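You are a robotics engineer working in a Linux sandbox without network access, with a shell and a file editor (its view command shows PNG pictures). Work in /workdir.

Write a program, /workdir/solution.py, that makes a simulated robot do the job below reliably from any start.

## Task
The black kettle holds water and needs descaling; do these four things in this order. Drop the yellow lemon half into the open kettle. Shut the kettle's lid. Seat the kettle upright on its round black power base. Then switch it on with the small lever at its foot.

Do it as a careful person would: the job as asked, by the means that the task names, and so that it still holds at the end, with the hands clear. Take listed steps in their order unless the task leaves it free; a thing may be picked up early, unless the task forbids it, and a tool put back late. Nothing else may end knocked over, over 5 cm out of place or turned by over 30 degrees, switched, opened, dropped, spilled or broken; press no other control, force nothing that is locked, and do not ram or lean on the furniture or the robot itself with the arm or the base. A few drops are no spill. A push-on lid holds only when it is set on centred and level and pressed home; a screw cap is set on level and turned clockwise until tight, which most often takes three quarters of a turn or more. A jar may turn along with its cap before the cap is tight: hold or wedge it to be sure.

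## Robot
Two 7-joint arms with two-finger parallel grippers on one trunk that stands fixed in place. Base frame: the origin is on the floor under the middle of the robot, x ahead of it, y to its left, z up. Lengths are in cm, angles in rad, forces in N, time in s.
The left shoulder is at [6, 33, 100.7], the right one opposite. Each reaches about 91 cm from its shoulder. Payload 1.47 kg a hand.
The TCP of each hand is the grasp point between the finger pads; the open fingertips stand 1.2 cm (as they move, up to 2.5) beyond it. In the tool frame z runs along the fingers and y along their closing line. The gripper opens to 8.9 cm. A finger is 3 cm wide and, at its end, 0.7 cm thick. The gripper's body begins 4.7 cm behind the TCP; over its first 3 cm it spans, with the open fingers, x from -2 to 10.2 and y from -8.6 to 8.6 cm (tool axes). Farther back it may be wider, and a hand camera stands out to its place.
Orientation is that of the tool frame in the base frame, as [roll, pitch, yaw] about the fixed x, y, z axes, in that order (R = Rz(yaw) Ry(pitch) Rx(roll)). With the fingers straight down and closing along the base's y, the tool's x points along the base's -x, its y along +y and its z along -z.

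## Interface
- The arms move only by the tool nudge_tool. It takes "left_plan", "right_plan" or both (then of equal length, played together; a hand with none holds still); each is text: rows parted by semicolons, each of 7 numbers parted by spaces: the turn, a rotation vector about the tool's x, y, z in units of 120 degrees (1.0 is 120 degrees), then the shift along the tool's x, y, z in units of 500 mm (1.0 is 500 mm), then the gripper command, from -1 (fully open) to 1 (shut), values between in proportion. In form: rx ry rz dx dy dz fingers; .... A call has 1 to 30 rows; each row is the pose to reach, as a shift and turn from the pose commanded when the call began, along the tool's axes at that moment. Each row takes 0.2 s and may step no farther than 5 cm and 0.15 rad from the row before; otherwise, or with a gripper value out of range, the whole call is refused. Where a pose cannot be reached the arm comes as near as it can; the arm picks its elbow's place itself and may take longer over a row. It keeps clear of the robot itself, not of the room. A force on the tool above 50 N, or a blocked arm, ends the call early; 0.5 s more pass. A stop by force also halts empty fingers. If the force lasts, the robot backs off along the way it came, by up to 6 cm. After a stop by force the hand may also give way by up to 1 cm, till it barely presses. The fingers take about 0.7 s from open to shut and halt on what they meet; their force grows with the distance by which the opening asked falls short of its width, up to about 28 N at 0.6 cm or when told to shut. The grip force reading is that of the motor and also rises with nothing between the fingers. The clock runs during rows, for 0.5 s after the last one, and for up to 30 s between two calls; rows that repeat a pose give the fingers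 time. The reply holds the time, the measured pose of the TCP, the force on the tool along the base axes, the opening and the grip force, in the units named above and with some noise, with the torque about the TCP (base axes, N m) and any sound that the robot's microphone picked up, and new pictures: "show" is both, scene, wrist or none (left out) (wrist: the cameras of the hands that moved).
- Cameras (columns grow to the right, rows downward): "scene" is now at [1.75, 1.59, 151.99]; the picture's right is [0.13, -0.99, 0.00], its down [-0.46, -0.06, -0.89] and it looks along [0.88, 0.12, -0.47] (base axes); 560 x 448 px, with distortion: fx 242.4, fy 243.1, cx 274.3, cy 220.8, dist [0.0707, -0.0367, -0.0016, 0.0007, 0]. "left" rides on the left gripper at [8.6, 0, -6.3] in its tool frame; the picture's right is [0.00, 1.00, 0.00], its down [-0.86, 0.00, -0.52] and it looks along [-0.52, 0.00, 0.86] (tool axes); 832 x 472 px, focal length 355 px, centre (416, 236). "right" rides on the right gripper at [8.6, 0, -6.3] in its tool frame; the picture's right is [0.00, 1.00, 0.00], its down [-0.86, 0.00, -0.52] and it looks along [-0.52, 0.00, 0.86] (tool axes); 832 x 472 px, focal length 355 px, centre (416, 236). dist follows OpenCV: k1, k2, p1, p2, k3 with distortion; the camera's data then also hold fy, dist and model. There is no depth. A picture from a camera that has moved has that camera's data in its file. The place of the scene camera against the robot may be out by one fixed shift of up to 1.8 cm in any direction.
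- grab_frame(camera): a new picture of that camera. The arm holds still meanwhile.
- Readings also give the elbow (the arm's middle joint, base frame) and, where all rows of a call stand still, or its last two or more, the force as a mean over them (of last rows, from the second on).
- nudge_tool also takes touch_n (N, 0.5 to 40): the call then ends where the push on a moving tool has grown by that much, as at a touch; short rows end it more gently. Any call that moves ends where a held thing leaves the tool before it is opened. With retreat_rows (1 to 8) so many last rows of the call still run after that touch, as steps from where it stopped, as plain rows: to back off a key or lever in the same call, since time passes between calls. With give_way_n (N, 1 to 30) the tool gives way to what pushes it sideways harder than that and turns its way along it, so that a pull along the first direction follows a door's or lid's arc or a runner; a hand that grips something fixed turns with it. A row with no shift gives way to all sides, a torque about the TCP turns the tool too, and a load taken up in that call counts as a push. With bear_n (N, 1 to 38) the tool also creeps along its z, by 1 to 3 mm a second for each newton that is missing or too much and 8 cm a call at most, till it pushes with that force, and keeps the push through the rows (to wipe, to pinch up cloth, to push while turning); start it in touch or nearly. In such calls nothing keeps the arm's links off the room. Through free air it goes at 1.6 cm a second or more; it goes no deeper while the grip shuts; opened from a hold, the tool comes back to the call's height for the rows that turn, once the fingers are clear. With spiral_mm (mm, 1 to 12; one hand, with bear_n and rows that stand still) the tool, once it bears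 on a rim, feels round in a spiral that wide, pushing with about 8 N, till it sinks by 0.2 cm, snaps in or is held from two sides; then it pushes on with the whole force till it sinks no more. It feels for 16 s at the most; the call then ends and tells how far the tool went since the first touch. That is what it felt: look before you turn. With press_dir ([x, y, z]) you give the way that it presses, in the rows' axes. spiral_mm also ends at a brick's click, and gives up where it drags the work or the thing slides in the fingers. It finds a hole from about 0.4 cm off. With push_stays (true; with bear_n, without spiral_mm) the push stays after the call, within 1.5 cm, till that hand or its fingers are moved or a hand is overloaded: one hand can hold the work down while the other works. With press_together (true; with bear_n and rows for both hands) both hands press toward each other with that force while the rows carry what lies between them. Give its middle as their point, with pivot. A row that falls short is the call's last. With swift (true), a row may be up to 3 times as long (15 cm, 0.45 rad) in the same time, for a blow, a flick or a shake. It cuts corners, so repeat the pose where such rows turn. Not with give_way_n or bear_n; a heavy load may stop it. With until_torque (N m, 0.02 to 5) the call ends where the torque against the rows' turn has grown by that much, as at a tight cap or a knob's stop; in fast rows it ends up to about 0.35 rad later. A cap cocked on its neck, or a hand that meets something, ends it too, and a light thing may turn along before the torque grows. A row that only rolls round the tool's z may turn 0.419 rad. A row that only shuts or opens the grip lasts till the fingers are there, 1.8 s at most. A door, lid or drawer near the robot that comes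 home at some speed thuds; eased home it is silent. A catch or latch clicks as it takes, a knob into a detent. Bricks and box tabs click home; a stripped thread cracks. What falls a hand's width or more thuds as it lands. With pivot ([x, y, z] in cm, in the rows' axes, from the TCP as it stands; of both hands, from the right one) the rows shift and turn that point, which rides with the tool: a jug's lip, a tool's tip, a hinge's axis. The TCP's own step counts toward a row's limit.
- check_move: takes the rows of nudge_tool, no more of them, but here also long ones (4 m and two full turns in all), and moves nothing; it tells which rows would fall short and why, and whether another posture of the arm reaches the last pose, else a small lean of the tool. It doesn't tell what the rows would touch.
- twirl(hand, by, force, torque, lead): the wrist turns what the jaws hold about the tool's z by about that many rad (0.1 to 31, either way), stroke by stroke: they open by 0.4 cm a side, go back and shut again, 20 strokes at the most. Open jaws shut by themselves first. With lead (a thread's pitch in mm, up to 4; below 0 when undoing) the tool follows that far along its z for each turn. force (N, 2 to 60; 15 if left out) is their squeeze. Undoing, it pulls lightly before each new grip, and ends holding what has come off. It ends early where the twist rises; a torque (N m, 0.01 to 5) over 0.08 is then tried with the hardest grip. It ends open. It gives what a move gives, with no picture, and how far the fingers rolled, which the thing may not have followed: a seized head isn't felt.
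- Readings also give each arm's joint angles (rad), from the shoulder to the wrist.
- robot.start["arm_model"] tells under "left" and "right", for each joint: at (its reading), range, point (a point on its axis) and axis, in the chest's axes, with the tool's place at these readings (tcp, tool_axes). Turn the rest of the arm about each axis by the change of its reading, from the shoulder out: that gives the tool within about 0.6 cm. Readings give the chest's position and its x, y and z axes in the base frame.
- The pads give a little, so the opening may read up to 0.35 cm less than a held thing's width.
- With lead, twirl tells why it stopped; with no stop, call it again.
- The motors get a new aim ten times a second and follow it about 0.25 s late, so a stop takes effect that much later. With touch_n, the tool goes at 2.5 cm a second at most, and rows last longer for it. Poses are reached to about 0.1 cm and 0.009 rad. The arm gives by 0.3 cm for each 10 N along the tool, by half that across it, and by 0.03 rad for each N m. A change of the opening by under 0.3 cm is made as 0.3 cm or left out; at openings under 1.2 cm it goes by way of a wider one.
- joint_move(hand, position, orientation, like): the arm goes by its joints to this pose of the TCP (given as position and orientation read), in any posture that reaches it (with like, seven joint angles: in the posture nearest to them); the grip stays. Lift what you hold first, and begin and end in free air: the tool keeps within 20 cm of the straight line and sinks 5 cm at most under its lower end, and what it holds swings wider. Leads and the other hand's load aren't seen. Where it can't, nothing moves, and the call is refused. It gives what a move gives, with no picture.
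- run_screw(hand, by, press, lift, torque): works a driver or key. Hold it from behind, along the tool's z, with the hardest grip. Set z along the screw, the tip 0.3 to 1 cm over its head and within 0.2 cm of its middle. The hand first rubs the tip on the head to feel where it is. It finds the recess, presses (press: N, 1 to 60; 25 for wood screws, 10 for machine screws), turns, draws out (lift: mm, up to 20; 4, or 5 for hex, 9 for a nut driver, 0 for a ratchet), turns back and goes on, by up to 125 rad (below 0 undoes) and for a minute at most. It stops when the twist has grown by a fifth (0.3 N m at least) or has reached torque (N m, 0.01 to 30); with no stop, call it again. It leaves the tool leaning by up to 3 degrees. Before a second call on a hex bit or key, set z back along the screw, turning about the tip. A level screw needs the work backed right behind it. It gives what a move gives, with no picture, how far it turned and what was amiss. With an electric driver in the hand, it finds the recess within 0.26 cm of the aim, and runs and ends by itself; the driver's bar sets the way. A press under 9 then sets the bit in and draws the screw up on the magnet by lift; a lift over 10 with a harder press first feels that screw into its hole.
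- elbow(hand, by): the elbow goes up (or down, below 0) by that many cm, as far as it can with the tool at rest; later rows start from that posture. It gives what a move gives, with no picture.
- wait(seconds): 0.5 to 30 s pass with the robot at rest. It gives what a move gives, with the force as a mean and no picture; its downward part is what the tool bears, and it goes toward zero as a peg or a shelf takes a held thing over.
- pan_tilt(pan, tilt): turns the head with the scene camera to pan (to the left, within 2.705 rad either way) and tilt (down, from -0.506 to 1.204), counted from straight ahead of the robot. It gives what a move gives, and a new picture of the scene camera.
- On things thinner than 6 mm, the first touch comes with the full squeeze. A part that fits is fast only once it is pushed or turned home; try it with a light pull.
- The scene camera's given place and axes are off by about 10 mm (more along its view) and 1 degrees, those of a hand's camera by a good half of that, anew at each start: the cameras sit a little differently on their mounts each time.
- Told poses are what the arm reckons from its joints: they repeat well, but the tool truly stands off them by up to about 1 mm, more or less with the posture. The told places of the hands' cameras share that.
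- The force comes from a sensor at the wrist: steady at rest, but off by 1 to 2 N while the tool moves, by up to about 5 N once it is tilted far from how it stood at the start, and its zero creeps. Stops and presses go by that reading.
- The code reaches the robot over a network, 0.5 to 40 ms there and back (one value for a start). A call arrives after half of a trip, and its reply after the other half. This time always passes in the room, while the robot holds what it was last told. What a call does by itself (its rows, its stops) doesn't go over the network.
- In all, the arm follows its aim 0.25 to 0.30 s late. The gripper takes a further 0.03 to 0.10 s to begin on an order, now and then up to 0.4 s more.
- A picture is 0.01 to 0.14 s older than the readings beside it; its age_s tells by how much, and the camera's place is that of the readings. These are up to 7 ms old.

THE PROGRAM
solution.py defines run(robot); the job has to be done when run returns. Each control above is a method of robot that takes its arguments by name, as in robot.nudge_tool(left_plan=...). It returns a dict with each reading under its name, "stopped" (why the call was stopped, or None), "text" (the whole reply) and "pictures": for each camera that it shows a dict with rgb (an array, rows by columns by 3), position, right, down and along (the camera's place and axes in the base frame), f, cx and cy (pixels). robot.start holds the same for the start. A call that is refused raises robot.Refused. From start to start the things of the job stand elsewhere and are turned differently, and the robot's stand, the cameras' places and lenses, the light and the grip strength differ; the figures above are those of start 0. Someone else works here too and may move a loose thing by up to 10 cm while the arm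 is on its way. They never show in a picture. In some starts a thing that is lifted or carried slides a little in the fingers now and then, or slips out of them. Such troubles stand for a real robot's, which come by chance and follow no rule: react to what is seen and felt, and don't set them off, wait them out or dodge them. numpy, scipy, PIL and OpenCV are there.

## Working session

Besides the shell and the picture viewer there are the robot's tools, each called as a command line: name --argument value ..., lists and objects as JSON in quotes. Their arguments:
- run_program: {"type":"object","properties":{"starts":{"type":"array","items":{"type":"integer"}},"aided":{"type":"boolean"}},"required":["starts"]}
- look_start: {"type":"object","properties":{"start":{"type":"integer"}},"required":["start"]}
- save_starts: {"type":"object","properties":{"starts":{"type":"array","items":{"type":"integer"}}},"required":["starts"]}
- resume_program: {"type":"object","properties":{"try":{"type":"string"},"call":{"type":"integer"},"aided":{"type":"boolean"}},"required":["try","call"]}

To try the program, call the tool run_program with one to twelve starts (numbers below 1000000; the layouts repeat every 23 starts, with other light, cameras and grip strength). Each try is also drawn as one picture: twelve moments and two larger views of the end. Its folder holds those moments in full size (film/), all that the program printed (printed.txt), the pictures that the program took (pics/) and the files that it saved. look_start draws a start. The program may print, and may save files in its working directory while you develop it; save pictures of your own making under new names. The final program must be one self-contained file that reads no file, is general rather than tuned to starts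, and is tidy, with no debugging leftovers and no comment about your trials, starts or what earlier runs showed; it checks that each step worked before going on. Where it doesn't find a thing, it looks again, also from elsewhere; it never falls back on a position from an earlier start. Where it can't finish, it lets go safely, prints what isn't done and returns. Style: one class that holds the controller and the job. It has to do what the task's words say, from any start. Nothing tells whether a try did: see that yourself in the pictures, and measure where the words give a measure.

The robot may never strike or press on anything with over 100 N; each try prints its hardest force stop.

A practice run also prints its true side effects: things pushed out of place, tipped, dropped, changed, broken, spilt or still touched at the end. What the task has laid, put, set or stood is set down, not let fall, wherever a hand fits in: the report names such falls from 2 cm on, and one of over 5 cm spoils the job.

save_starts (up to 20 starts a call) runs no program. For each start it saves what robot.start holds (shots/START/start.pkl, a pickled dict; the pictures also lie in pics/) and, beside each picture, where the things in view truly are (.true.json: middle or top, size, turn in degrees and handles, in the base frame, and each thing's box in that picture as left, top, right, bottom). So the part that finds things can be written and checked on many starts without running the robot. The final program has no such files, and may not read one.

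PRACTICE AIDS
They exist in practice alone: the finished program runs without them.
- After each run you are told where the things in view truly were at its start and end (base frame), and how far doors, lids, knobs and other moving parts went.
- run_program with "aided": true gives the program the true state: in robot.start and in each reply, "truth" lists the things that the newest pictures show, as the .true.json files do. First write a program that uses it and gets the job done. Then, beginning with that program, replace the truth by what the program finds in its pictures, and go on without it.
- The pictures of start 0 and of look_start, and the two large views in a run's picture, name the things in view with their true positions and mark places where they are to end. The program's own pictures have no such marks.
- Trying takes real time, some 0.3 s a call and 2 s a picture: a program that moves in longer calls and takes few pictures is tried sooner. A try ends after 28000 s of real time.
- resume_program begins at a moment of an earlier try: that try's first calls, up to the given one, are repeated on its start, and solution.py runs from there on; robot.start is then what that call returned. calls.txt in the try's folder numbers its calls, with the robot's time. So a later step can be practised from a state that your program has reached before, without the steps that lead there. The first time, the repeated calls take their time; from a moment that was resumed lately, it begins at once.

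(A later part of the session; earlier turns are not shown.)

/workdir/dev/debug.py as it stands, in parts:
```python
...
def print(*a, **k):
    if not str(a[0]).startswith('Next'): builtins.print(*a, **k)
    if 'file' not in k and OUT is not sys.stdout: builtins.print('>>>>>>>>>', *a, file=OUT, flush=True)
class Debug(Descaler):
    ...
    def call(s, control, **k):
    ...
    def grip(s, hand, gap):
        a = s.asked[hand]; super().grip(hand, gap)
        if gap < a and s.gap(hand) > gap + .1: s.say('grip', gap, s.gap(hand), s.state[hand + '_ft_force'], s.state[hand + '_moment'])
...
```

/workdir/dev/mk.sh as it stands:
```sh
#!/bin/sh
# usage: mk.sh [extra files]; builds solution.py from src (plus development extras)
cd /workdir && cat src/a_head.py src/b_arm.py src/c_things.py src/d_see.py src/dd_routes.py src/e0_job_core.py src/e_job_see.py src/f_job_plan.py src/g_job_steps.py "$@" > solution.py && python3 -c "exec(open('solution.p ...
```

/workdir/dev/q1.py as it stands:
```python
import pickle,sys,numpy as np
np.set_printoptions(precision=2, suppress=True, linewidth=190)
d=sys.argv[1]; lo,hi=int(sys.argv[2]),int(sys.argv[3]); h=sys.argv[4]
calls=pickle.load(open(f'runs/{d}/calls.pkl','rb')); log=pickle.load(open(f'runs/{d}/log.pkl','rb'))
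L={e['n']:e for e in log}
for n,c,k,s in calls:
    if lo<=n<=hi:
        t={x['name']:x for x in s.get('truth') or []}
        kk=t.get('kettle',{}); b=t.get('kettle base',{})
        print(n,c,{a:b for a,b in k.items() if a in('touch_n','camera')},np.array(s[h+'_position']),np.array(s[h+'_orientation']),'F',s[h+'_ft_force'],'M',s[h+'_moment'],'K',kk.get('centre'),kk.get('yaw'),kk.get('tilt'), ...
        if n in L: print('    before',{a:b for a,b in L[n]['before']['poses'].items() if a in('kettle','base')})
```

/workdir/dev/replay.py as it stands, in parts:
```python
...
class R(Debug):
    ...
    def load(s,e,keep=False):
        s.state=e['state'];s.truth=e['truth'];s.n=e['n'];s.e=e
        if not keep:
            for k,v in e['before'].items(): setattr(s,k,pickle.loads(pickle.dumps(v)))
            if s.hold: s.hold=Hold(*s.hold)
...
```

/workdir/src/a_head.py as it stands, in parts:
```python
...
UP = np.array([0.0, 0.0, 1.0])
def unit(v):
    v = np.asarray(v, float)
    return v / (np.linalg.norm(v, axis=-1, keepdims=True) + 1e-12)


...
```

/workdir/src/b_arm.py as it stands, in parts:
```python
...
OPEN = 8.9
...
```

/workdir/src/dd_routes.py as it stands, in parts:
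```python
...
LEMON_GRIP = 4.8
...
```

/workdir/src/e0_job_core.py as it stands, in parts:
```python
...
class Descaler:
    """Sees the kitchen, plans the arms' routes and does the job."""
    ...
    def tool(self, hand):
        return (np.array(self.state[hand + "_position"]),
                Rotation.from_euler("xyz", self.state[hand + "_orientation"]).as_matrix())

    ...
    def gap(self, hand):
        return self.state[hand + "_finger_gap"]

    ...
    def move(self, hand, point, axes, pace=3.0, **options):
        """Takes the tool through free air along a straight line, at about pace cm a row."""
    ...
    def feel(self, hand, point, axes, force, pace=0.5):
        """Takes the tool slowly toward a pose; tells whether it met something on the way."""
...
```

```bash
cd /workdir; sed -n '/seat the kettle/,$p' runs/026_start47/trace.txt | cut -c1-170 | head -40; python3 dev/q1.py 026_start47 100 140 right | grep -v "camera': '\(left\|right\)" | cut -c1-190; echo; head -22 runs/026_start55/trace.txt | cut -c1-150;  python3 dev/q1.py 026_start55 22 40 right | cut -c1-120
```

```text
>>>>>>>>> Next: seat the kettle on its base.
 76    88 == approach seat_route(None,) right 1.7 [0.98 1.   0.58 0.44 0.61 0.44]
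 88   104 look  K79(-0.0 0.0 z0.0 y-0 t0.0/0) B85(0.0 0.0)
 92   106 look  K74(-0.1 -0.0 z0.0 y-0 t0.0/0) B84(0.0 0.1)
 94   112 grip 0.0 4.95 [0.2, -1.2, 0.1] [-0.99, 0.61, -0.12]
 99   116 look  K69(0.2 0.2 z0.0 y-0 t1.7/2) B83(0.0 0.1)
103   126 look  K69(-0.2 0.0 z-0.0 y1 t0.4/1) B81(-0.0 0.0)
103   126 #### fault [ 1.    1.    1.    1.    1.    1.   -0.38 -0.38 -0.38  1.    1.    1.    1.  ]
104   131 STOP stopped in row 7 (right hand): the force on the tool changed by as much as was asked; the  [1.7, -1.0, 1.4] [-0.2, 0.7, -0.1]
107   131 look  K39MISS BMISS
111   132 look  K38MISS BMISS
114   132 look  K31MISS BMISS
117   132 look  K30MISS BMISS
120   132 look  K32MISS BMISS
123   132 look  K35MISS BMISS
>>>>>>>>> Setback: stopped in row 7 (right hand): the force on the tool changed by as much as was asked; the commanded pose now lies on the row's line, as far along as th
141   155 look  K27/39MISS B77(0.0 -0.1)
151   168 look  K15/39MISS B76(-0.0 -0.1)
159   177 look  K24/43MISS B72(-0.1 -0.2)
167   187 look  K26/35MISS B78(-0.1 -0.1)
167   187 end cpu 36
100 nudge_tool {'touch_n': np.float64(7.5)} [ 59.92 -10.   107.  ] [-2.3  -0.9  -1.63] F [0.1, 0.7, -14.3] M [-1.31, 0.89, -0.09] K [65.2, -2.5, 104.9] -128.0 1 B [79.3, -13.0, 92.1]
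101 grab_frame {'camera': 'scene'} [ 59.92 -10.   107.  ] [-2.3  -0.9  -1.63] F [0.1, 0.7, -14.3] M [-1.31, 0.89, -0.09] K [65.2, -2.5, 104.9] -128.0 1 B [79.3, -13.0, 92.1]
    before {'kettle': array([66.79,  0.16, 95.08, -2.2 , -0.01,  0.01]), 'base': array([ 79.3 , -12.92,  90.99,  -0.2 ,   0.  ,   0.  ])}
104 nudge_tool {'touch_n': np.float64(7.5)} [ 65.37 -16.   107.34] [-2.3 -0.9 -1.7] F [-0.2, 0.7, -0.1] M [-0.05, -0.03, -0.06] K [72.1, -10.4, 103.1] -123.0 0 B [79.3, -13.0, 92.2]
105 grab_frame {'camera': 'scene'} [ 65.37 -16.   107.34] [-2.3 -0.9 -1.7] F [-0.2, 0.7, -0.1] M [-0.05, -0.03, -0.06] K [72.1, -10.4, 103.1] -123.0 0 B [79.3, -13.0, 92.2]
    before {'kettle': array([66.93,  0.13, 95.07, -2.21, -0.01,  0.  ]), 'base': array([ 79.25, -12.96,  91.  ,  -0.18,   0.  ,   0.  ])}
108 nudge_tool {'touch_n': np.float64(21.4)} [ 65.25 -15.85 107.13] [-2.29 -0.89 -1.7 ] F [-1.2, 3.4, 4.5] M [-0.19, 0.29, 0.08] K [71.4, -10.3, 103.1] -118.0 3 B [79.3, -13.0, 92.2]
109 grab_frame {'camera': 'scene'} [ 65.25 -15.85 107.13] [-2.29 -0.89 -1.7 ] F [-1.2, 3.4, 4.5] M [-0.19, 0.29, 0.08] K [71.4, -10.3, 103.1] -118.0 3 B [79.3, -13.0, 92.2]
    before {'kettle': array([72.97, -6.06, 95.35, -2.28,  0.  , -0.  ]), 'base': array([ 79.25, -12.96,  91.  ,  -0.18,   0.  ,   0.  ])}
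112 grab_frame {'camera': 'scene'} [ 65.25 -15.85 107.13] [-2.29 -0.89 -1.7 ] F [-1.2, 3.4, 4.5] M [-0.19, 0.29, 0.08] K [71.4, -10.3, 103.1] -118.0 3 B [79.3, -13.0, 92.2]
    before {'kettle': array([72.97, -6.06, 95.35, -2.28,  0.  , -0.  ]), 'base': array([ 79.25, -12.96,  91.  ,  -0.18,   0.  ,   0.  ])}
115 grab_frame {'camera': 'scene'} [ 65.25 -15.85 107.13] [-2.29 -0.89 -1.7 ] F [-1.2, 3.4, 4.5] M [-0.19, 0.29, 0.08] K [71.4, -10.3, 103.1] -118.0 3 B [79.3, -13.0, 92.2]
    before {'kettle': array([72.97, -6.06, 95.35, -2.28,  0.  , -0.  ]), 'base': array([ 79.25, -12.96,  91.  ,  -0.18,   0.  ,   0.  ])}
118 grab_frame {'camera': 'scene'} [ 65.25 -15.85 107.13] [-2.29 -0.89 -1.7 ] F [-1.2, 3.4, 4.5] M [-0.19, 0.29, 0.08] K [71.4, -10.3, 103.1] -118.0 3 B [79.3, -13.0, 92.2]
    before {'kettle': array([72.97, -6.06, 95.35, -2.28,  0.  , -0.  ]), 'base': array([ 79.25, -12.96,  91.  ,  -0.18,   0.  ,   0.  ])}
121 grab_frame {'camera': 'scene'} [ 65.25 -15.85 107.13] [-2.29 -0.89 -1.7 ] F [-1.2, 3.4, 4.5] M [-0.19, 0.29, 0.08] K [71.4, -10.3, 103.1] -118.0 3 B [79.3, -13.0, 92.2]
    before {'kettle': array([72.97, -6.06, 95.35, -2.28,  0.  , -0.  ]), 'base': array([ 79.25, -12.96,  91.  ,  -0.18,   0.  ,   0.  ])}
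124 nudge_tool {} [ 65.16 -15.8  107.09] [-2.29 -0.89 -1.71] F [-0.3, 0.7, -0.5] M [-0.06, -0.01, -0.08] K [71.8, -10.3, 103.1] -120.0 0 B [79.3, -13.0, 92.2]
125 nudge_tool {} [ 65.51 -16.36 106.69] [-2.21 -0.85 -1.76] F [-0.3, 0.9, -0.3] M [-0.07, -0.04, -0.08] K [71.8, -10.3, 103.1] -120.0 0 B [79.3, -13.0, 92.2]
126 nudge_tool {} [ 65.31 -16.04 106.94] [-2.21 -0.86 -1.76] F [-0.7, 0.0, -4.8] M [-0.07, 0.12, -0.09] K [71.8, -10.2, 103.1] -120.0 1 B [79.3, -13.0, 92.2]
127 nudge_tool {} [ 60.35 -11.7  109.98] [-2.21 -0.85 -1.76] F [0.1, 0.7, 0.1] M [-0.03, -0.01, -0.09] K [67.5, -6.7, 102.4] -88.0 11 B [79.3, -13.0, 92.2]
128 nudge_tool {} [ 56.84  -8.86 118.64] [-2.21 -0.85 -1.76] F [0.1, 0.7, -0.1] M [-0.06, -0.01, -0.1] K [67.5, -6.7, 102.4] -88.0 12 B [79.3, -13.0, 92.2]
129 joint_move {} [ 53.56 -13.46 110.43] [ 2.65 -1.04 -0.43] F [-0.1, 0.6, -0.1] M [-0.06, -0.02, -0.05] K [67.5, -6.7, 102.4] -88.0 12 B [79.3, -13.0, 92.2]
130 joint_move {} [ 48.31 -21.04 104.95] [ 2.17 -0.44 -0.1 ] F [0.2, 0.8, 0.3] M [-0.04, 0.01, -0.05] K [67.5, -6.7, 102.4] -88.0 12 B [79.3, -13.0, 92.2]
131 joint_move {} [ 41.69 -26.67 102.19] [ 2.23  0.15 -0.18] F [0.4, 0.6, 0.1] M [-0.04, 0.03, -0.03] K [67.5, -6.7, 102.4] -88.0 12 B [79.3, -13.0, 92.2]
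132 joint_move {} [ 36.47 -27.73 101.71] [ 2.67  0.54 -0.08] F [0.5, 0.4, 0.3] M [-0.04, 0.03, 0.0] K [67.5, -6.7, 102.4] -88.0 12 B None
133 joint_move {} [ 35.86 -25.8  102.35] [-2.93  0.49  0.29] F [0.5, 0.0, 0.1] M [-0.01, 0.04, 0.0] K [67.5, -6.7, 102.4] -88.0 12 B None
134 joint_move {} [ 39.29 -24.71 107.27] [-2.52 -0.04  0.43] F [0.1, 0.1, -0.1] M [-0.01, 0.01, 0.02] K [67.5, -6.7, 102.4] -88.0 12 B [79.3, -13.0, 92.2]
135 joint_move {} [ 43.57 -28.01 117.06] [-2.42 -0.75  0.36] F [0.0, 0.4, 0.1] M [-0.03, -0.01, -0.01] K [67.5, -6.7, 102.4] -88.0 12 B None
136 joint_move {} [ 43.56 -36.97 129.91] [-3.   -1.5   0.72] F [-0.1, 0.5, -0.1] M [0.0, -0.03, -0.07] K [67.5, -6.7, 102.4] -88.0 12 B None
137 nudge_tool {} [ 43.57 -36.96 129.9 ] [-3.   -1.5   0.72] F [0.0, 0.6, 0.0] M [0.0, -0.02, -0.06] K [67.5, -6.7, 102.4] -88.0 11 B None
138 pan_tilt {} [ 43.57 -36.96 129.9 ] [-3.   -1.5   0.72] F [-0.1, 0.5, 0.0] M [-0.01, -0.02, -0.06] K [67.5, -6.7, 102.4] -88.0 11 B None
139 grab_frame {'camera': 'scene'} [ 43.57 -36.96 129.9 ] [-3.   -1.5   0.72] F [-0.1, 0.5, 0.0] M [-0.01, -0.02, -0.06] K [67.5, -6.7, 102.4] -88.0 11 B None

 12    12 look  K83/54(0.0 0.2 z-0.0 y-0 t0.0/0) B78/20(0.3 0.2) C52[ 53.17 -30.33  90.99   0.01] K84(0.1 0.2 z-0.0 y-0 t0.0/0) B78(0.2 0.1) C53/48[ 5
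 12    12 lid 0.80
>>>>>>>>> Next: drop the lemon into the kettle.
 12    12 == approach take_route right 1.3 [0.77 0.33 0.62 0.84 0.   0.71]
 19    27 look  K72(-0.0 0.2 z0.0 y1 t0.0/0) B85(0.0 0.1) L74T0/0(0.0 0.0)
 23    30 look  K82(-0.0 0.1 z-0.0 y0 t0.0/0) B69(0.2 0.2) L73T0/0(0.0 0.0)
 25    37 grip 4.8 5.25 [1.2, 0.1, -1.1] [0.11, 0.1, 0.13]
 27    40 == approach drop_route right 2.2 [0.31 0.04 0.83 0.27 1.   0.21]
 29    43 heard: thud
 29    43 STOP stopped (right hand): the held thing left the tool; the commanded pose is now the measured [1.9, -1.2, -0.6] [2.8, -3.0, 2.1]
>>>>>>>>> Setback: stopped (right hand): the held thing left the tool; the commanded pose is now the measured one.
 30    45 heard: thud, thud
 38    53 look  K82(0.1 0.2 z-0.0 y-0 t0.0/0) B78(0.3 0.2)
 38    53 lid 0.80
>>>>>>>>> Next: drop the lemon into the kettle.
 42    55 look  K82(0.1 0.2 z-0.0 y-0 t0.0/0) B76(0.3 0.2) LMISS
 52    65 look  K83(0.1 -0.0 z-0.0 y-0 t0.0/0) B88(0.3 0.1) LMISS
 60    73 look  K84(0.1 0.1 z-0.0 y0 t0.0/0) B80(0.2 0.2) LMISS
 68    83 look  K83(0.2 0.2 z-0.0 y-0 t0.0/0) B78(0.3 0.3) LMISS
>>>>>>>>> Setback: the lemon is not to be seen.
 72    85 look  K82(0.2 0.2 z-0.0 y-0 t0.0/0) B78(0.3 0.3)
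 72    85 lid 0.79
22 grab_frame {'camera': 'left'} [57.66 11.57 97.9 ] [ 3.14 -0.94  1.7 ] F [0.9, 0.1, -1.0] M [0.11, 0.11, 0.12] K [78.9
23 grab_frame {'camera': 'right'} [57.66 11.57 97.9 ] [ 3.14 -0.94  1.7 ] F [0.9, 0.1, -1.0] M [0.11, 0.11, 0.12] K [78.
    before {'kettle': array([ 77.59, -16.19,  91.  ,  -1.13,  -0.  ,   0.  ]), 'base': array([86.21,  9.13, 91.  , -0.06
24 nudge_tool {'touch_n': 6} [56.93 17.27 93.83] [ 3.14 -0.94  1.71] F [0.8, 0.2, -1.0] M [0.1, 0.1, 0.11] K [78.9, -19.
25 nudge_tool {} [56.92 17.25 93.84] [ 3.14 -0.95  1.71] F [1.2, 0.1, -1.1] M [0.11, 0.1, 0.13] K [78.9, -19.3, 100.8] -
26 nudge_tool {} [56.94 17.21 95.88] [-3.13 -0.94  1.69] F [0.8, 0.0, -1.7] M [0.11, 0.1, 0.11] K [78.9, -19.3, 100.8] -
27 nudge_tool {} [ 58.63   3.9  109.3 ] [ 3.14 -0.94  1.71] F [1.0, 0.1, -1.8] M [0.12, 0.13, 0.13] K [78.9, -19.3, 100.
28 joint_move {} [ 59.61   8.82 110.51] [ 2.97 -0.49  1.35] F [1.4, 0.0, -1.3] M [0.05, 0.16, 0.08] K [78.9, -19.3, 100.
29 joint_move {} [ 60.33   8.61 114.31] [ 2.89 -0.57  1.24] F [2.8, -3.0, 2.1] M [0.19, 0.38, 0.25] K [78.9, -19.3, 100.
30 joint_move {} [ 59.88  -7.01 107.6 ] [ 3.07 -0.32  1.08] F [1.0, 0.2, -0.3] M [-0.03, 0.14, 0.03] K [78.9, -19.3, 100
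31 joint_move {} [ 56.01 -20.73 108.37] [-2.98 -0.4   0.86] F [0.8, -0.4, -0.3] M [0.06, 0.11, 0.05] K [78.9, -19.3, 100
32 joint_move {} [ 51.06 -28.89 116.28] [-2.81 -0.82  0.66] F [2.2, -0.2, -1.2] M [0.13, 0.17, 0.23] K [78.9, -19.3, 100
33 joint_move {} [ 43.66 -36.93 129.91] [-3.09 -1.5   0.81] F [2.8, -0.5, -2.0] M [0.21, -0.13, 0.38] K [78.9, -19.3, 10
34 nudge_tool {} [ 43.66 -36.93 129.9 ] [-3.05 -1.5   0.77] F [3.0, -0.7, -1.9] M [0.2, -0.12, 0.41] K [78.9, -19.3, 100
35 pan_tilt {} [ 43.66 -36.93 129.9 ] [-3.05 -1.5   0.77] F [2.9, -0.7, -1.7] M [0.18, -0.1, 0.41] K [78.9, -19.3, 100.8
36 grab_frame {'camera': 'scene'} [ 43.66 -36.93 129.9 ] [-3.05 -1.5   0.77] F [2.9, -0.7, -1.7] M [0.18, -0.1, 0.41] K 
37 grab_frame {'camera': 'left'} [ 43.66 -36.93 129.9 ] [-3.05 -1.5   0.77] F [2.9, -0.7, -1.7] M [0.18, -0.1, 0.41] K [
38 grab_frame {'camera': 'right'} [ 43.66 -36.93 129.9 ] [-3.05 -1.5   0.77] F [2.9, -0.7, -1.7] M [0.18, -0.1, 0.41] K 
    before {'kettle': array([ 77.61, -16.28,  91.  ,  -1.15,  -0.  ,   0.  ]), 'base': array([86.39,  9.16, 91.  , -0.03
39 pan_tilt {} [ 43.66 -36.93 129.9 ] [-3.05 -1.5   0.77] F [2.9, -0.5, -1.6] M [0.16, -0.09, 0.38] K [78.9, -19.3, 100.
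40 grab_frame {'camera': 'scene'} [ 43.66 -36.93 129.9 ] [-3.05 -1.5   0.77] F [2.9, -0.5, -1.6] M [0.16, -0.09, 0.38] K
```

```bash
cd /workdir && cat > dev/q19.py <<'E'
import pickle,glob,numpy as np,sys
from scipy.spatial.transform import Rotation as R
np.set_printoptions(precision=2, suppress=True, linewidth=220)
for d in sorted(glob.glob('runs/015_*')+glob.glob('runs/019_*')+glob.glob('runs/02[026-9]_*')+glob.glob('runs/03*')):
    try: calls=pickle.load(open(d+'/calls.pkl','rb'))
    except Exception: continue
    for h in ('left','right'):
        i=0
        while i<len(calls)-1:
            i+=1; s0,s=calls[i-1][3],calls[i][3]
            if s0[h+'_finger_gap']>8.5 and 4.9<s[h+'_finger_gap']<5.7 and s[h+'_position'][2]<96:
                A=R.from_euler('xyz',s[h+'_orientation']).as_matrix(); out='%s %s p%.2f z%.1f g%.2f f%.0f |'%(d[5:].replace('_start','/'),h[0],np.arcsin(-A[2,2]),s[h+'_position'][2]-91,s[h+'_finger_gap'],s[h+'_finger_force'])
                j=i; lost=''
                while j<len(calls)-1:
                    j+=1; a,b=calls[j-1][3],calls[j][3]
                    if calls[j][1]=='grab_frame': continue
                    if b['stopped'] and 'left the tool' in b['stopped']: lost=' LOST'
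                    B=R.from_euler('xyz',b[h+'_orientation']).as_matrix()
                    out+=' %s%.1fs/%.0f/%.2f'%(calls[j][1][0],b['clock']-a['clock'],np.linalg.norm(np.array(a[h+'_position'])-b[h+'_position']),b[h+'_finger_gap'])
                    if lost or not 4.9<b[h+'_finger_gap']<5.7: break
                print(out[:200]+lost); i=j
E
python3 dev/q19.py
```

```text
015/0 r p0.62 z2.9 g5.25 f18 | n2.1s/16/5.25 j1.7s/20/5.25 j1.3s/19/5.25 j1.3s/10/5.25 j1.3s/14/5.25 n1.9s/9/5.25 n2.4s/3/5.25 n1.8s/0/7.44
015/10 l p0.55 z2.8 g5.40 f22 | n2.0s/14/5.40 j2.7s/7/5.40 j1.4s/24/5.40 j1.2s/5/5.40 j1.1s/6/5.40 n3.5s/13/5.40 n3.9s/6/5.40 n2.2s/0/7.47
015/11 r p0.54 z2.8 g5.20 f15 | n2.1s/17/5.20 j1.8s/11/5.20 j1.5s/16/5.20 j1.4s/19/5.15 j1.4s/15/5.15 j1.4s/12/5.15 j1.0s/0/5.15 j1.0s/0/5.15 j1.1s/0/5.15 j1.1s/0/5.15 j0.9s/0/5.15 j1.1s/0/5.15 j0.9s/
015/25 l p0.86 z3.1 g5.45 f15 | n3.1s/19/5.45 j1.5s/13/5.45 j0.9s/11/5.45 n2.0s/9/5.45 n3.7s/6/5.45 n1.8s/0/7.43
015/26 r p0.84 z3.0 g5.24 f12 | n2.0s/15/5.24 j1.6s/9/5.24 j1.1s/11/5.24 j1.3s/17/5.24 j2.0s/12/5.24 n3.2s/12/5.24 n3.8s/6/5.24 n1.8s/0/7.48
015/4 l p0.86 z3.0 g5.24 f10 | n2.2s/16/5.24 j2.0s/6/5.24 j1.6s/16/5.24 j1.5s/20/5.24 n2.5s/11/5.24 n4.0s/6/5.24 n2.0s/0/7.48
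015/5 l p0.92 z3.0 g5.45 f16 | n2.2s/17/5.45 j1.6s/41/5.45 j1.1s/19/5.45 n2.0s/7/5.45 n1.5s/0/5.45 n1.9s/3/5.45 n1.9s/0/7.43
015/6 l p1.02 z3.0 g5.29 f9 | n2.4s/20/5.29 j1.8s/16/5.29 j1.1s/12/5.29 j1.3s/11/5.29 n2.0s/8/5.29 n3.7s/6/5.29 n2.1s/0/7.51
015/7 l p0.91 z3.1 g5.32 f15 | n2.0s/13/5.32 j1.5s/5/5.36 j2.0s/14/5.32 j1.2s/12/5.32 j2.1s/18/5.32 n3.1s/9/5.32 n4.0s/6/5.32 n2.1s/0/7.45
015/8 l p0.88 z3.0 g5.24 f10 | n2.4s/21/5.24 j1.6s/16/5.24 j1.9s/18/5.24 n3.4s/12/5.24 n3.5s/6/5.24 n1.9s/0/7.49
015/9 r p0.69 z2.9 g5.28 f10 | n2.1s/16/5.28 j1.8s/10/5.28 j1.3s/10/5.28 j1.4s/8/5.28 j1.3s/15/5.25 j1.4s/21/5.25 n2.4s/11/5.25 n3.7s/6/5.25 n1.8s/0/7.52
019/23 r p0.61 z2.9 g5.24 f12 | n1.9s/2/5.24 n2.4s/20/5.20 j1.5s/23/5.20 j1.3s/23/5.24 n2.2s/10/5.20 n2.5s/3/5.20 n1.8s/0/7.44
019/24 l p0.55 z2.8 g5.40 f19 | n1.1s/2/5.40 n2.4s/19/5.40 j1.6s/12/5.40 j1.1s/12/5.40 j1.2s/8/5.40 j1.2s/9/5.40 j1.0s/2/5.40 j1.2s/2/5.40 j1.1s/1/5.40 j1.1s/1/5.40 j1.1s/2/5.40 j1.2s/2/5.40 j1.1s/1/5
019/27 l p0.83 z3.0 g5.24 f15 | n1.2s/2/5.24 n2.6s/24/5.24 j2.2s/7/5.21 j1.4s/20/5.21 j1.6s/31/5.21 n2.6s/11/5.21 n3.9s/6/5.21 n2.5s/0/7.51
019/28 l p0.91 z3.2 g5.04 f6 | n0.9s/2/4.75 LOST
019/28 l p0.89 z3.0 g5.09 f7 | n1.2s/2/4.99 n1.6s/8/4.99 j1.6s/17/4.80 LOST
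019/28 l p0.70 z3.0 g5.40 f14 | n1.2s/2/5.40 n2.2s/15/5.40 j1.9s/11/5.40 j1.5s/8/5.40 j1.5s/20/5.40 j1.2s/13/5.40 j1.4s/6/5.40 j1.4s/5/5.40 n3.0s/10/5.40 n2.5s/3/5.40 n1.9s/0/7.49
019/29 l p0.99 z3.0 g5.43 f16 | n1.1s/2/5.35 n1.8s/11/5.35 j2.1s/18/5.35 j2.1s/20/5.35 j1.2s/19/5.29 n3.0s/12/5.29 n3.8s/6/5.29 n2.1s/0/7.53
019/30 l p0.86 z3.0 g5.27 f13 | n1.1s/2/5.27 n2.6s/22/5.27 j2.5s/23/5.25 j1.9s/7/5.25 j1.6s/12/5.25 j1.2s/18/5.25 n2.2s/11/5.25 n4.0s/6/5.25 n2.0s/0/7.48
019/31 l p0.89 z3.0 g5.21 f14 | n1.1s/2/5.21 n2.0s/13/5.21 j1.8s/16/5.21 j2.0s/20/5.21 n3.2s/13/5.21 n4.1s/6/5.21 n1.8s/0/7.51
019/32 r p0.68 z2.9 g5.24 f13 | n1.2s/2/5.24 n2.3s/21/5.24 j1.6s/8/5.24 j1.4s/6/5.24 j1.3s/18/5.20 j1.3s/9/5.20 j1.4s/7/5.20 n2.4s/12/5.20 n3.6s/6/5.20 n1.8s/0/7.52
019/33 l p0.37 z2.5 g5.39 f18 | n1.2s/2/5.39 n1.6s/8/5.37 j1.8s/17/5.37 j1.4s/16/5.16 j1.4s/19/5.16 j1.4s/16/5.16 j2.1s/14/5.16 n2.3s/12/5.16 n4.0s/6/5.16 n1.9s/0/7.48
019/34 r p0.52 z2.7 g5.19 f15 | n1.2s/2/5.19 n1.9s/13/5.19 j1.9s/12/5.19 j1.3s/15/5.19 j1.3s/17/5.19 j1.3s/20/5.19 j1.3s/21/5.19 j1.3s/15/5.19 j1.0s/1/5.19 j1.0s/1/5.19 j1.1s/0/5.19 j1.0s/1/5.19 j1.0s
019/48 l p0.86 z3.0 g5.39 f17 | n1.2s/2/5.39 n2.0s/13/5.39 j1.5s/14/5.39 j1.8s/14/5.36 j1.8s/0/5.36 j0.8s/0/5.36 j1.0s/1/5.36 j0.9s/1/5.36 j1.0s/0/5.36 j0.9s/0/5.36 j0.9s/0/5.36 j1.0s/0/5.36 j1.0s/0/5
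019/49 r p0.59 z2.8 g5.27 f15 | n1.2s/2/5.27 n2.1s/15/5.27 j2.0s/8/5.27 j1.5s/10/5.27 j1.5s/13/5.27 j2.2s/15/5.27 j1.5s/15/5.27 n2.6s/14/5.27 n3.8s/6/5.27 n2.1s/0/7.49
020/46 r p0.60 z2.7 g5.28 f11 | n1.2s/2/5.28 n1.7s/11/5.28 n1.3s/5/5.28 n3.9s/7/5.28 n1.6s/0/8.87
020/46 r p0.58 z2.9 g5.28 f11 | n1.1s/2/5.28 n2.6s/22/5.28 j1.4s/24/5.28 j2.0s/17/5.19 n2.6s/7/5.19 n2.4s/3/5.19 n1.7s/0/7.45
020/50 l p0.85 z3.0 g5.35 f14 | n1.2s/2/5.35 n2.0s/15/5.35 j1.5s/12/5.35 j1.7s/23/5.35 n2.7s/11/5.35 n2.2s/0/5.35 n3.4s/6/5.35 n2.6s/0/7.47
020/51 l p0.94 z3.1 g5.40 f16 | n1.9s/2/5.40 n2.4s/19/5.40 n1.9s/14/5.40 n3.8s/7/5.31 n1.6s/0/8.88
020/51 l p0.91 z3.0 g5.37 f15 | n1.2s/2/5.37 n2.1s/17/5.28 j2.5s/34/5.28 j1.2s/29/5.28 n3.1s/8/5.28 n2.7s/3/5.28 n2.4s/0/7.53
020/52 l p1.02 z3.0 g5.45 f16 | n1.1s/2/5.45 n1.8s/12/5.45 j1.0s/6/5.45 j0.9s/8/5.45 n1.7s/12/5.35 n3.6s/7/5.35 n1.6s/0/8.88
020/52 l p1.02 z3.0 g5.40 f16 | n1.2s/2/5.40 n2.0s/14/5.40 j1.7s/9/5.40 j1.3s/9/5.40 j2.0s/19/5.40 n2.7s/9/5.40 n3.7s/6/5.40 n2.2s/0/7.51
020/54 l p0.91 z2.9 g5.28 f17 | n1.2s/2/5.28 n1.8s/10/5.28 j1.1s/4/5.28 j1.1s/4/5.28 n1.7s/11/5.28 n3.6s/7/5.28 n1.6s/0/8.88
020/54 l p0.89 z3.0 g5.21 f17 | n1.1s/2/5.21 n2.0s/13/5.21 j1.6s/16/5.21 j1.9s/18/5.21 n3.7s/13/5.21 n2.0s/0/5.21 n3.4s/6/5.21 n1.0s/0/5.21 n2.3s/0/7.52
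020/55 r p0.64 z2.9 g5.25 f16 | n1.3s/2/5.25 n2.0s/13/5.25 n1.5s/7/5.25 n3.6s/7/5.25 n1.5s/0/8.88
020/55 r p0.69 z3.0 g5.25 f17 | n1.2s/2/5.25 n1.9s/14/5.25 j2.0s/3/5.25 j1.5s/19/5.25 j1.5s/16/5.25 j1.4s/13/5.25 n2.2s/10/5.25 n3.8s/6/5.25 n1.8s/0/7.52
022/47 l p0.58 z2.8 g5.40 f14 | n1.1s/2/5.40 n1.9s/13/5.40 j1.7s/19/4.72 LOST
022/47 l p0.84 z3.0 g5.12 f7 | n1.2s/2/5.12 n1.9s/13/5.08 j1.6s/17/5.08 j1.2s/14/5.08 n1.9s/8/5.08 n3.8s/6/5.08 n1.7s/0/7.53
022/53 l p0.85 z3.0 g5.23 f13 | n1.2s/2/5.23 n2.5s/22/5.23 j1.6s/15/5.23 j2.1s/17/5.23 j1.2s/16/5.23 j1.2s/27/5.23 n4.2s/9/5.23 n4.5s/6/5.23 n2.4s/0/7.49
022/56 l p0.62 z2.9 g5.33 f16 | n1.1s/2/5.33 n1.9s/13/5.33 j1.8s/15/5.33 j2.1s/21/5.27 j1.1s/4/5.27 j1.2s/4/5.27 n2.6s/9/5.24 n1.5s/0/5.24 n3.2s/6/5.24 n1.7s/0/7.44
022/57 r p0.45 z2.7 g5.24 f9 | n1.1s/2/5.24 n2.0s/14/5.20 j2.0s/8/5.20 j1.5s/13/5.20 j1.5s/14/5.20 j1.4s/17/5.20 j1.5s/12/5.20 j2.1s/10/5.20 j1.9s/0/5.20 j1.1s/0/5.20 j1.1s/1/5.20 j1.2s/1/5.20 j1.1s/1
022/71 l p0.85 z3.0 g5.43 f11 | n1.1s/2/5.43 n2.4s/18/5.43 j2.3s/14/5.43 j1.2s/14/5.43 j1.8s/2/5.43 j1.0s/2/5.43 j1.0s/2/5.43 j1.1s/2/5.43 j1.0s/2/5.43 j1.0s/2/5.43 j0.9s/2/5.43 j1.1s/2/5.43 j1.0s/3/5
022/72 r p0.80 z3.0 g5.25 f13 | n1.2s/2/5.25 n1.7s/11/5.25 j1.6s/16/5.25 j1.2s/20/5.25 j1.4s/15/5.25 j1.2s/14/5.25 n2.3s/11/5.25 n3.8s/6/5.25 n2.0s/0/7.47
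022/73 l p0.77 z2.9 g5.24 f11 | n1.2s/2/5.24 n2.6s/22/5.24 j2.1s/15/5.24 j2.3s/13/5.24 j2.3s/29/5.24 j1.4s/31/5.24 j2.3s/22/5.24 j1.4s/18/5.24 j2.0s/13/5.24 j1.2s/13/5.24 n3.0s/11/5.24 n4.4s/6/5.24 n2
022/74 l p0.95 z3.0 g5.43 f17 | n1.2s/2/5.43 n1.9s/13/5.43 j2.3s/26/5.43 j3.0s/38/5.29 n2.6s/7/5.29 n2.6s/2/5.29 n1.9s/0/7.48
026/46 r p0.44 z2.7 g5.31 f14 | n1.1s/2/5.31 n1.6s/7/5.25 j1.7s/22/5.13 j1.3s/20/5.13 j2.0s/15/5.13 j1.4s/18/5.13 n2.9s/9/5.13 n1.6s/0/5.13 n2.1s/3/5.13 n2.1s/0/7.48
026/47 l p0.57 z2.9 g5.40 f14 | n1.2s/2/5.40 n2.3s/19/5.40 j1.5s/12/5.40 j1.1s/12/5.33 j1.5s/17/5.33 n1.8s/8/5.33 n3.9s/6/5.33 n1.9s/0/7.53
026/50 l p0.86 z3.0 g5.25 f11 | n1.2s/2/5.25 n2.0s/15/5.25 j1.9s/8/5.25 j1.3s/3/5.25 j1.2s/12/5.25 j2.1s/10/5.25 j1.4s/11/5.20 n2.8s/12/5.20 n4.8s/6/5.20 n2.5s/0/7.45
026/54 l p0.88 z3.0 g5.25 f16 | n1.2s/2/5.25 n1.8s/11/5.25 j1.6s/18/5.25 j1.9s/21/5.25 j1.9s/0/5.25 j0.9s/0/5.25 j1.0s/0/5.25 j1.0s/0/5.25 j0.9s/0/5.25 j1.0s/0/5.25 j1.0s/0/5.25 j0.9s/0/5.25 j1.0s/0/5
026/55 r p0.62 z2.8 g5.25 f18 | n1.1s/2/5.25 n2.4s/19/5.21 j2.0s/5/5.21 j1.1s/4/4.59 LOST
026/71 l p0.88 z3.0 g5.48 f12 | n1.1s/2/5.48 n1.8s/11/5.48 j1.5s/14/5.48 j1.2s/21/5.48 n2.6s/11/5.48 n3.4s/6/5.48 n2.0s/0/7.52
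026/75 l p1.18 z3.0 g5.41 f17 | n1.2s/2/5.41 n2.2s/16/5.41 j1.6s/10/5.41 j1.3s/11/5.41 j1.9s/17/5.41 n3.1s/10/5.41 n3.8s/6/5.41 n1.7s/0/7.55
026/76 l p1.00 z3.0 g5.35 f18 | n1.1s/2/5.35 n1.6s/9/5.35 j2.0s/29/5.35 j1.4s/19/5.35 n3.0s/9/5.35 n4.4s/6/5.35 n2.8s/0/7.49
```

```bash
cd /workdir && python3 - <<'E'
import pickle
calls=pickle.load(open('runs/026_start55/calls.pkl','rb'))
J=[k for n,c,k,s in calls if n in (28,29)]
for n,c,k,s in calls:
    if 25<=n<=29: print(n,s['right_joint angles'],s['right_finger_gap'],s['right_finger_force'],s['clock'])
open('dev/x_slip.py','w').write('''

def run(robot):
    s = Descaler(robot); h = 'right'; s.asked[h] = LEMON_GRIP
    np.set_printoptions(precision=2, suppress=True, linewidth=170)
    def show(w):
        r = s.call('grab_frame', camera=h); k = [t for t in r['truth'] if t['name'] == 'lemon half']
        p, A = s.tool(h)
        print(w, s.state['clock'], s.gap(h), s.state[h + '_finger_force'], k and ((k[0]['centre'] - p) @ A, k[0].get('tilt'), k[0]['yaw']))
    show('start')
    for k in %r:
        print(s.call('joint_move', **k)['stopped']); show('after')
''' % J)
print(J)
E
dev/mk.sh dev/x_slip.py
```

```text
25 [-0.234, 1.176, 1.281, 1.531, -0.356, 0.595, -1.028] 5.25 17.5 36.6
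26 [-0.234, 1.14, 1.293, 1.517, -0.34, 0.627, -0.997] 5.25 17.6 37.7
27 [-0.597, 1.004, 1.552, 1.534, -0.246, 0.955, -1.023] 5.21 14.2 40.1
28 [-0.19, 0.586, 1.141, 1.381, -0.483, 0.984, -0.4] 5.21 14.7 42.1
29 [-0.197, 0.483, 1.105, 1.421, -0.503, 0.881, -0.251] 4.59 0.0 43.2
[{'hand': 'right', 'position': [59.59055749097925, 8.82998002556397, 110.59204946856707], 'orientation': [2.968430917646491, -0.4913645635814601, 1.3493819608457727], 'like': [-0.1987573727179014, 0.6015080852194876, 1.1655264257313467, 1.375575577675693, -0.5088649821028439, 0.9944980435591229, -0.39029514702772106]}, {'hand': 'right', 'position': [55.28672249836248, 9.026920289734464, 133.56924507609216], 'orientation': [2.5106312676173266, -0.7809081400292495, 1.0773794371333913], 'like': [0.1994852545641972, 0.19901617043897524, 0.7790528514626933, 1.217151155351386, -0.7717299642056878, 1.0339960871182459, 0.2424097059445578]}]
1462 solution.py
```

resume_program --try "026_start55" --call 27 --aided true

```text
start 55: the program ran to its end; ended at 43 s after 5 calls; force stops 0; side effects: none; picture: runs/027_start55/film.png
truly, at the start (base frame, cm): lemon half middle [56.9, 17.2, 93.0], turned -55.0 degrees; kettle middle [78.9, -19.3, 100.8], turned -66.0 degrees; kettle lid middle [79.8, -21.3, 116.6], turned to 81.8 degrees (shut 0.0, open 82.0); kettle base top [86.2, 9.0, 92.7], turned 176.0 degrees; kettle switch middle [71.0, -25.4, 93.2], turned to 0.0 degrees (shut 0.0, open 14.0)
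truly, at the end (base frame, cm): lemon half middle [55.7, 12.4, 93.0], turned 1.0 degrees; kettle middle [78.9, -19.3, 100.8], turned -66.0 degrees; kettle lid middle [79.8, -21.3, 116.6], turned to 81.8 degrees (shut 0.0, open 82.0); kettle base top [86.2, 9.0, 92.7], turned 176.0 degrees; kettle switch middle [71.0, -25.4, 93.2], turned to 0.0 degrees (shut 0.0, open 14.0); sponge middle [64.8, 33.0, 92.6]; kettle base middle [86.2, 9.0, 92.1], turned -94.0 degrees; used highball glass middle [90.0, 30.0, 98.5], turned 180.0 degrees; top sink unit drawer middle [77.5, 2.1, 78.7], slid to 0.0 (shut 0.0, open 47.5)
truly, parts that move: kettle lid turns from 0 (shut) to 82 (open) degrees: 81.8 at the start, 81.8 to 81.8 on the way, 81.8 at the end; kettle switch turns from 0 (shut) to 14 (open) degrees: 0 at the start, 0 to 0 on the way, 0 at the end; top sink unit drawer slides from 0 (shut) to 475 (open) mm: 0 at the start, 0 to 0 on the way, 0 at the end; second sink unit drawer slides from 0 (shut) to 475 (open) mm: 0 at the start, 0 to 0 on the way, 0 at the end
start 40.1 5.21 14.3 (array([-0.92, -0.15,  0.43]), 3, -53.0)
None
after 41.6 5.21 14.7 (array([-0.9 , -0.14,  0.45]), 27, -79.0)
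stopped (right hand): the held thing left the tool; the commanded pose is now the measured one
after 42.8 4.59 0.4 (array([-10.41,  -9.1 ,  17.56]), 153, 1.0)
```

```bash
cd /workdir && python3 - <<'E'
s=open('dev/x_slip.py').read()
s=s.replace("        print(s.call('joint_move', **k)['stopped']); show('after')","""        try: s.move(h, np.array(k['position']), Rotation.from_euler('xyz', k['orientation']).as_matrix(), pace=1.0)
        except Setback as e: print(e)
        print(s.tool(h)[0]); show('after')""")
open('dev/x_slip2.py','w').write(s)
E
dev/mk.sh dev/x_slip2.py
```

```text
1464 solution.py
```

resume_program --try "026_start55" --call 27 --aided true

```text
start 55: the program ran to its end; ended at 51 s after 5 calls; force stops 0; side effects: lemon half is still touched; picture: runs/028_start55/film.png
truly, at the start (base frame, cm): lemon half middle [56.9, 17.2, 93.0], turned -55.0 degrees; kettle middle [78.9, -19.3, 100.8], turned -66.0 degrees; kettle lid middle [79.8, -21.3, 116.6], turned to 81.8 degrees (shut 0.0, open 82.0); kettle base top [86.2, 9.0, 92.7], turned 176.0 degrees; kettle switch middle [71.0, -25.4, 93.2], turned to 0.0 degrees (shut 0.0, open 14.0)
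truly, at the end (base frame, cm): lemon half middle [55.4, 8.8, 132.7], turned -121.0 degrees; kettle middle [78.9, -19.3, 100.8], turned -66.0 degrees; kettle lid middle [79.8, -21.3, 116.6], turned to 81.8 degrees (shut 0.0, open 82.0); kettle base top [86.2, 9.0, 92.7], turned 176.0 degrees; kettle switch middle [71.0, -25.4, 93.2], turned to 0.0 degrees (shut 0.0, open 14.0); sponge middle [64.8, 33.0, 92.6]
truly, parts that move: kettle lid turns from 0 (shut) to 82 (open) degrees: 81.8 at the start, 81.8 to 81.8 on the way, 81.8 at the end; kettle switch turns from 0 (shut) to 14 (open) degrees: 0 at the start, 0 to 0 on the way, 0 at the end; top sink unit drawer slides from 0 (shut) to 475 (open) mm: 0 at the start, 0 to 0 on the way, 0 at the end
start 40.1 5.25 17.8 (array([-0.64, -0.03,  0.48]), 1, -55.0)
[ 59.59   8.78 110.67]
after 45.1 5.25 18.2 (array([-0.69,  0.  ,  0.51]), 27, -81.0)
[ 55.29   9.05 133.5 ]
after 50.9 5.25 17.4 (array([-0.68, -0.09,  0.49]), 24, -121.0)
```

```bash
cd /workdir && dev/mk.sh dev/x_slip.py
```

```text
1462 solution.py
```

resume_program --try "026_start55" --call 27 --aided true

```text
start 55: the program ran to its end; ended at 44 s after 5 calls; force stops 0; side effects: lemon half is still touched; picture: runs/029_start55/film.png
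truly, at the start (base frame, cm): lemon half middle [56.9, 17.2, 93.0], turned -55.0 degrees; kettle middle [78.9, -19.3, 100.8], turned -66.0 degrees; kettle lid middle [79.8, -21.3, 116.6], turned to 81.8 degrees (shut 0.0, open 82.0); kettle base top [86.2, 9.0, 92.7], turned 176.0 degrees; kettle switch middle [71.0, -25.4, 93.2], turned to 0.0 degrees (shut 0.0, open 14.0)
truly, at the end (base frame, cm): lemon half middle [55.4, 8.7, 132.8], turned -121.0 degrees; kettle middle [78.9, -19.3, 100.8], turned -66.0 degrees; kettle lid middle [79.8, -21.3, 116.6], turned to 81.8 degrees (shut 0.0, open 82.0); kettle base top [86.2, 9.0, 92.7], turned 176.0 degrees; kettle switch middle [71.0, -25.4, 93.2], turned to 0.0 degrees (shut 0.0, open 14.0); sponge middle [64.8, 33.0, 92.6]
truly, parts that move: kettle lid turns from 0 (shut) to 82 (open) degrees: 81.8 at the start, 81.8 to 81.8 on the way, 81.8 at the end; kettle switch turns from 0 (shut) to 14 (open) degrees: 0 at the start, 0 to 0 on the way, 0 at the end; top sink unit drawer slides from 0 (shut) to 475 (open) mm: 0 at the start, 0 to 0 on the way, 0 at the end
start 40.1 5.25 17.8 (array([-0.64, -0.03,  0.48]), 1, -55.0)
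None
after 41.6 5.25 18.2 (array([-0.62, -0.06,  0.45]), 27, -81.0)
None
after 44.0 5.25 17.4 (array([-0.62, -0.05,  0.4 ]), 24, -121.0)
```

```bash
cd /workdir && cat > dev/x_wedge.py <<'E'


def run(robot):
    s = Descaler(robot); h = 'right'
    np.set_printoptions(precision=2, suppress=True, linewidth=170)
    def lemon():
        r = s.call('grab_frame', camera=h); k = [t for t in r['truth'] if t['name'] == 'lemon half'][0]
        return np.array(k['centre']), k.get('tilt')
    p0, A = s.tool(h); pitch = math.asin(-A[2, 2]); ahead = unit(A[:, 2] * [1, 1, 0]); corner = 2.15 * math.cos(pitch) - 1.5 * math.sin(pitch)
    print('pitch', pitch, 'corner', corner)
    for clear, back, gap in [(0.35, 0, 4.8), (0.1, corner, 4.8), (0.0, corner, 4.8), (0.6, corner, 4.8), (1.0, corner, 4.8), (1.0, corner, 0), (1.4, corner, 4.8), (1.4, corner, 0), (1.8, corner, 4.4), (1.8, corner, 0), (2.2, corner, 0), (2.6, corner, 0)]:
        c, tilt = lemon()
        if tilt > 20: print('tumbled'); break
        g = np.r_[c[:2], 91 + clear + 1.5 * math.cos(pitch) + 2.15 * math.sin(pitch)] - back * ahead
        s.move(h, g - 4 * A[:, 2], A); s.feel(h, g, A, 6); s.grip(h, gap); a = (s.gap(h), s.state[h + '_finger_force'], s.state[h + '_ft_force'], s.tool(h)[0] - g)
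        try: s.move(h, g + 1.5 * UP, A)
        except Setback as e: print('LOST')
        s.call('wait', seconds=1.5); c2, t2 = lemon()
        print(clear, round(back, 2), gap, a, 'lifted', s.gap(h), c2 - c, t2)
        try: s.feel(h, g, A, 5)
        except Setback: pass
        s.grip(h, OPEN); s.move(h, g - 7 * A[:, 2], A)
E
dev/mk.sh dev/x_wedge.py
```

```text
1472 solution.py
```

resume_program --try "026_start55" --call 23 --aided true

```text
start 55: the program ran to its end; ended at 194 s after 122 calls; force stops 0; side effects: none; picture: runs/030_start55/film.png
truly, at the start (base frame, cm): lemon half middle [56.9, 17.2, 93.0], turned -55.0 degrees; kettle middle [78.9, -19.3, 100.8], turned -66.0 degrees; kettle lid middle [79.8, -21.3, 116.6], turned to 81.8 degrees (shut 0.0, open 82.0); kettle base top [86.2, 9.0, 92.7], turned 176.0 degrees; kettle switch middle [71.0, -25.4, 93.2], turned to 0.0 degrees (shut 0.0, open 14.0)
truly, at the end (base frame, cm): lemon half middle [59.7, 18.0, 93.0], turned -48.0 degrees; kettle middle [78.9, -19.3, 100.8], turned -66.0 degrees; kettle lid middle [79.8, -21.3, 116.6], turned to 81.8 degrees (shut 0.0, open 82.0); kettle base top [86.2, 9.0, 92.7], turned 176.0 degrees; sponge middle [64.8, 33.0, 92.6]; kettle base middle [86.2, 9.0, 92.1], turned -94.0 degrees; top sink unit drawer middle [77.5, 2.1, 78.7], slid to 0.0 (shut 0.0, open 47.5); used highball glass middle [90.0, 30.0, 98.5], turned 180.0 degrees; second sink unit drawer middle [77.5, 2.1, 64.1], slid to 0.0 (shut 0.0, open 47.5)
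truly, parts that move: kettle lid turns from 0 (shut) to 82 (open) degrees: 81.8 at the start, 81.8 to 81.8 on the way, 81.8 at the end; kettle switch turns from 0 (shut) to 14 (open) degrees: 0 at the start, 0 to 0 on the way, 0 at the end; top sink unit drawer slides from 0 (shut) to 475 (open) mm: 0 at the start, 0 to 0 on the way, 0 at the end; second sink unit drawer slides from 0 (shut) to 475 (open) mm: 0 at the start, 0 to 0 on the way, 0 at the end
pitch 0.6257806216437348 corner 0.8639929607131782
0.35 0 4.8 (5.25, 16.6, [1.1, 0.0, -1.1], array([-0.06,  0.07,  0.04])) lifted 5.25 [ 0.  -0.1  1.5] 0
0.1 0.86 4.8 (5.31, 17.2, [1.1, 0.4, -1.1], array([ 0.05, -0.02, -0.01])) lifted 5.31 [0.  0.1 1.6] 1
0.0 0.86 4.8 (5.31, 16.8, [0.9, 0.5, 1.6], array([ 0.07, -0.05,  0.07])) lifted 5.31 [0.1 0.1 1.4] 0
0.6 0.86 4.8 (5.28, 16.1, [1.1, 0.0, -0.9], array([-0.03,  0.02, -0.03])) lifted 5.28 [0.1 0.  1.5] 0
1.0 0.86 4.8 (5.21, 14.5, [1.0, 0.1, -1.2], array([-0.  , -0.01, -0.06])) lifted 5.21 [0.1 0.1 1.6] 0
1.0 0.86 0 (5.08, 26.7, [0.8, 0.0, -1.0], array([ 0.01, -0.  , -0.01])) lifted 4.72 [0. 0. 1.] 0
1.4 0.86 4.8 (5.05, 5.8, [0.7, 0.2, -1.0], array([-0.04, -0.01, -0.09])) lifted 5.05 [0.1 0.  1.7] 0
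1.4 0.86 0 (4.79, 27.1, [1.0, 0.0, -1.1], array([0.02, 0.03, 0.01])) lifted 4.79 [0.  0.  1.6] 0
1.8 0.86 4.4 (4.69, 9.4, [0.7, 0.0, -0.9], array([ 0.01,  0.04, -0.02])) lifted 4.69 [ 0.  -0.1  1.5] 0
1.8 0.86 0 (4.55, 26.9, [0.8, 0.0, -0.9], array([-0.05,  0.03, -0.02])) lifted 4.55 [0.  0.  1.6] 0
2.2 0.86 0 (4.32, 26.9, [0.9, -0.1, -1.0], array([-0.05, -0.04, -0.02])) lifted 4.32 [0.  0.1 1.6] 0
2.6 0.86 0 (0.0, 22.4, [1.2, -0.4, 1.1], array([0.12, 0.1 , 1.55])) lifted 0.0 [0.2 0.2 0. ] 0
```

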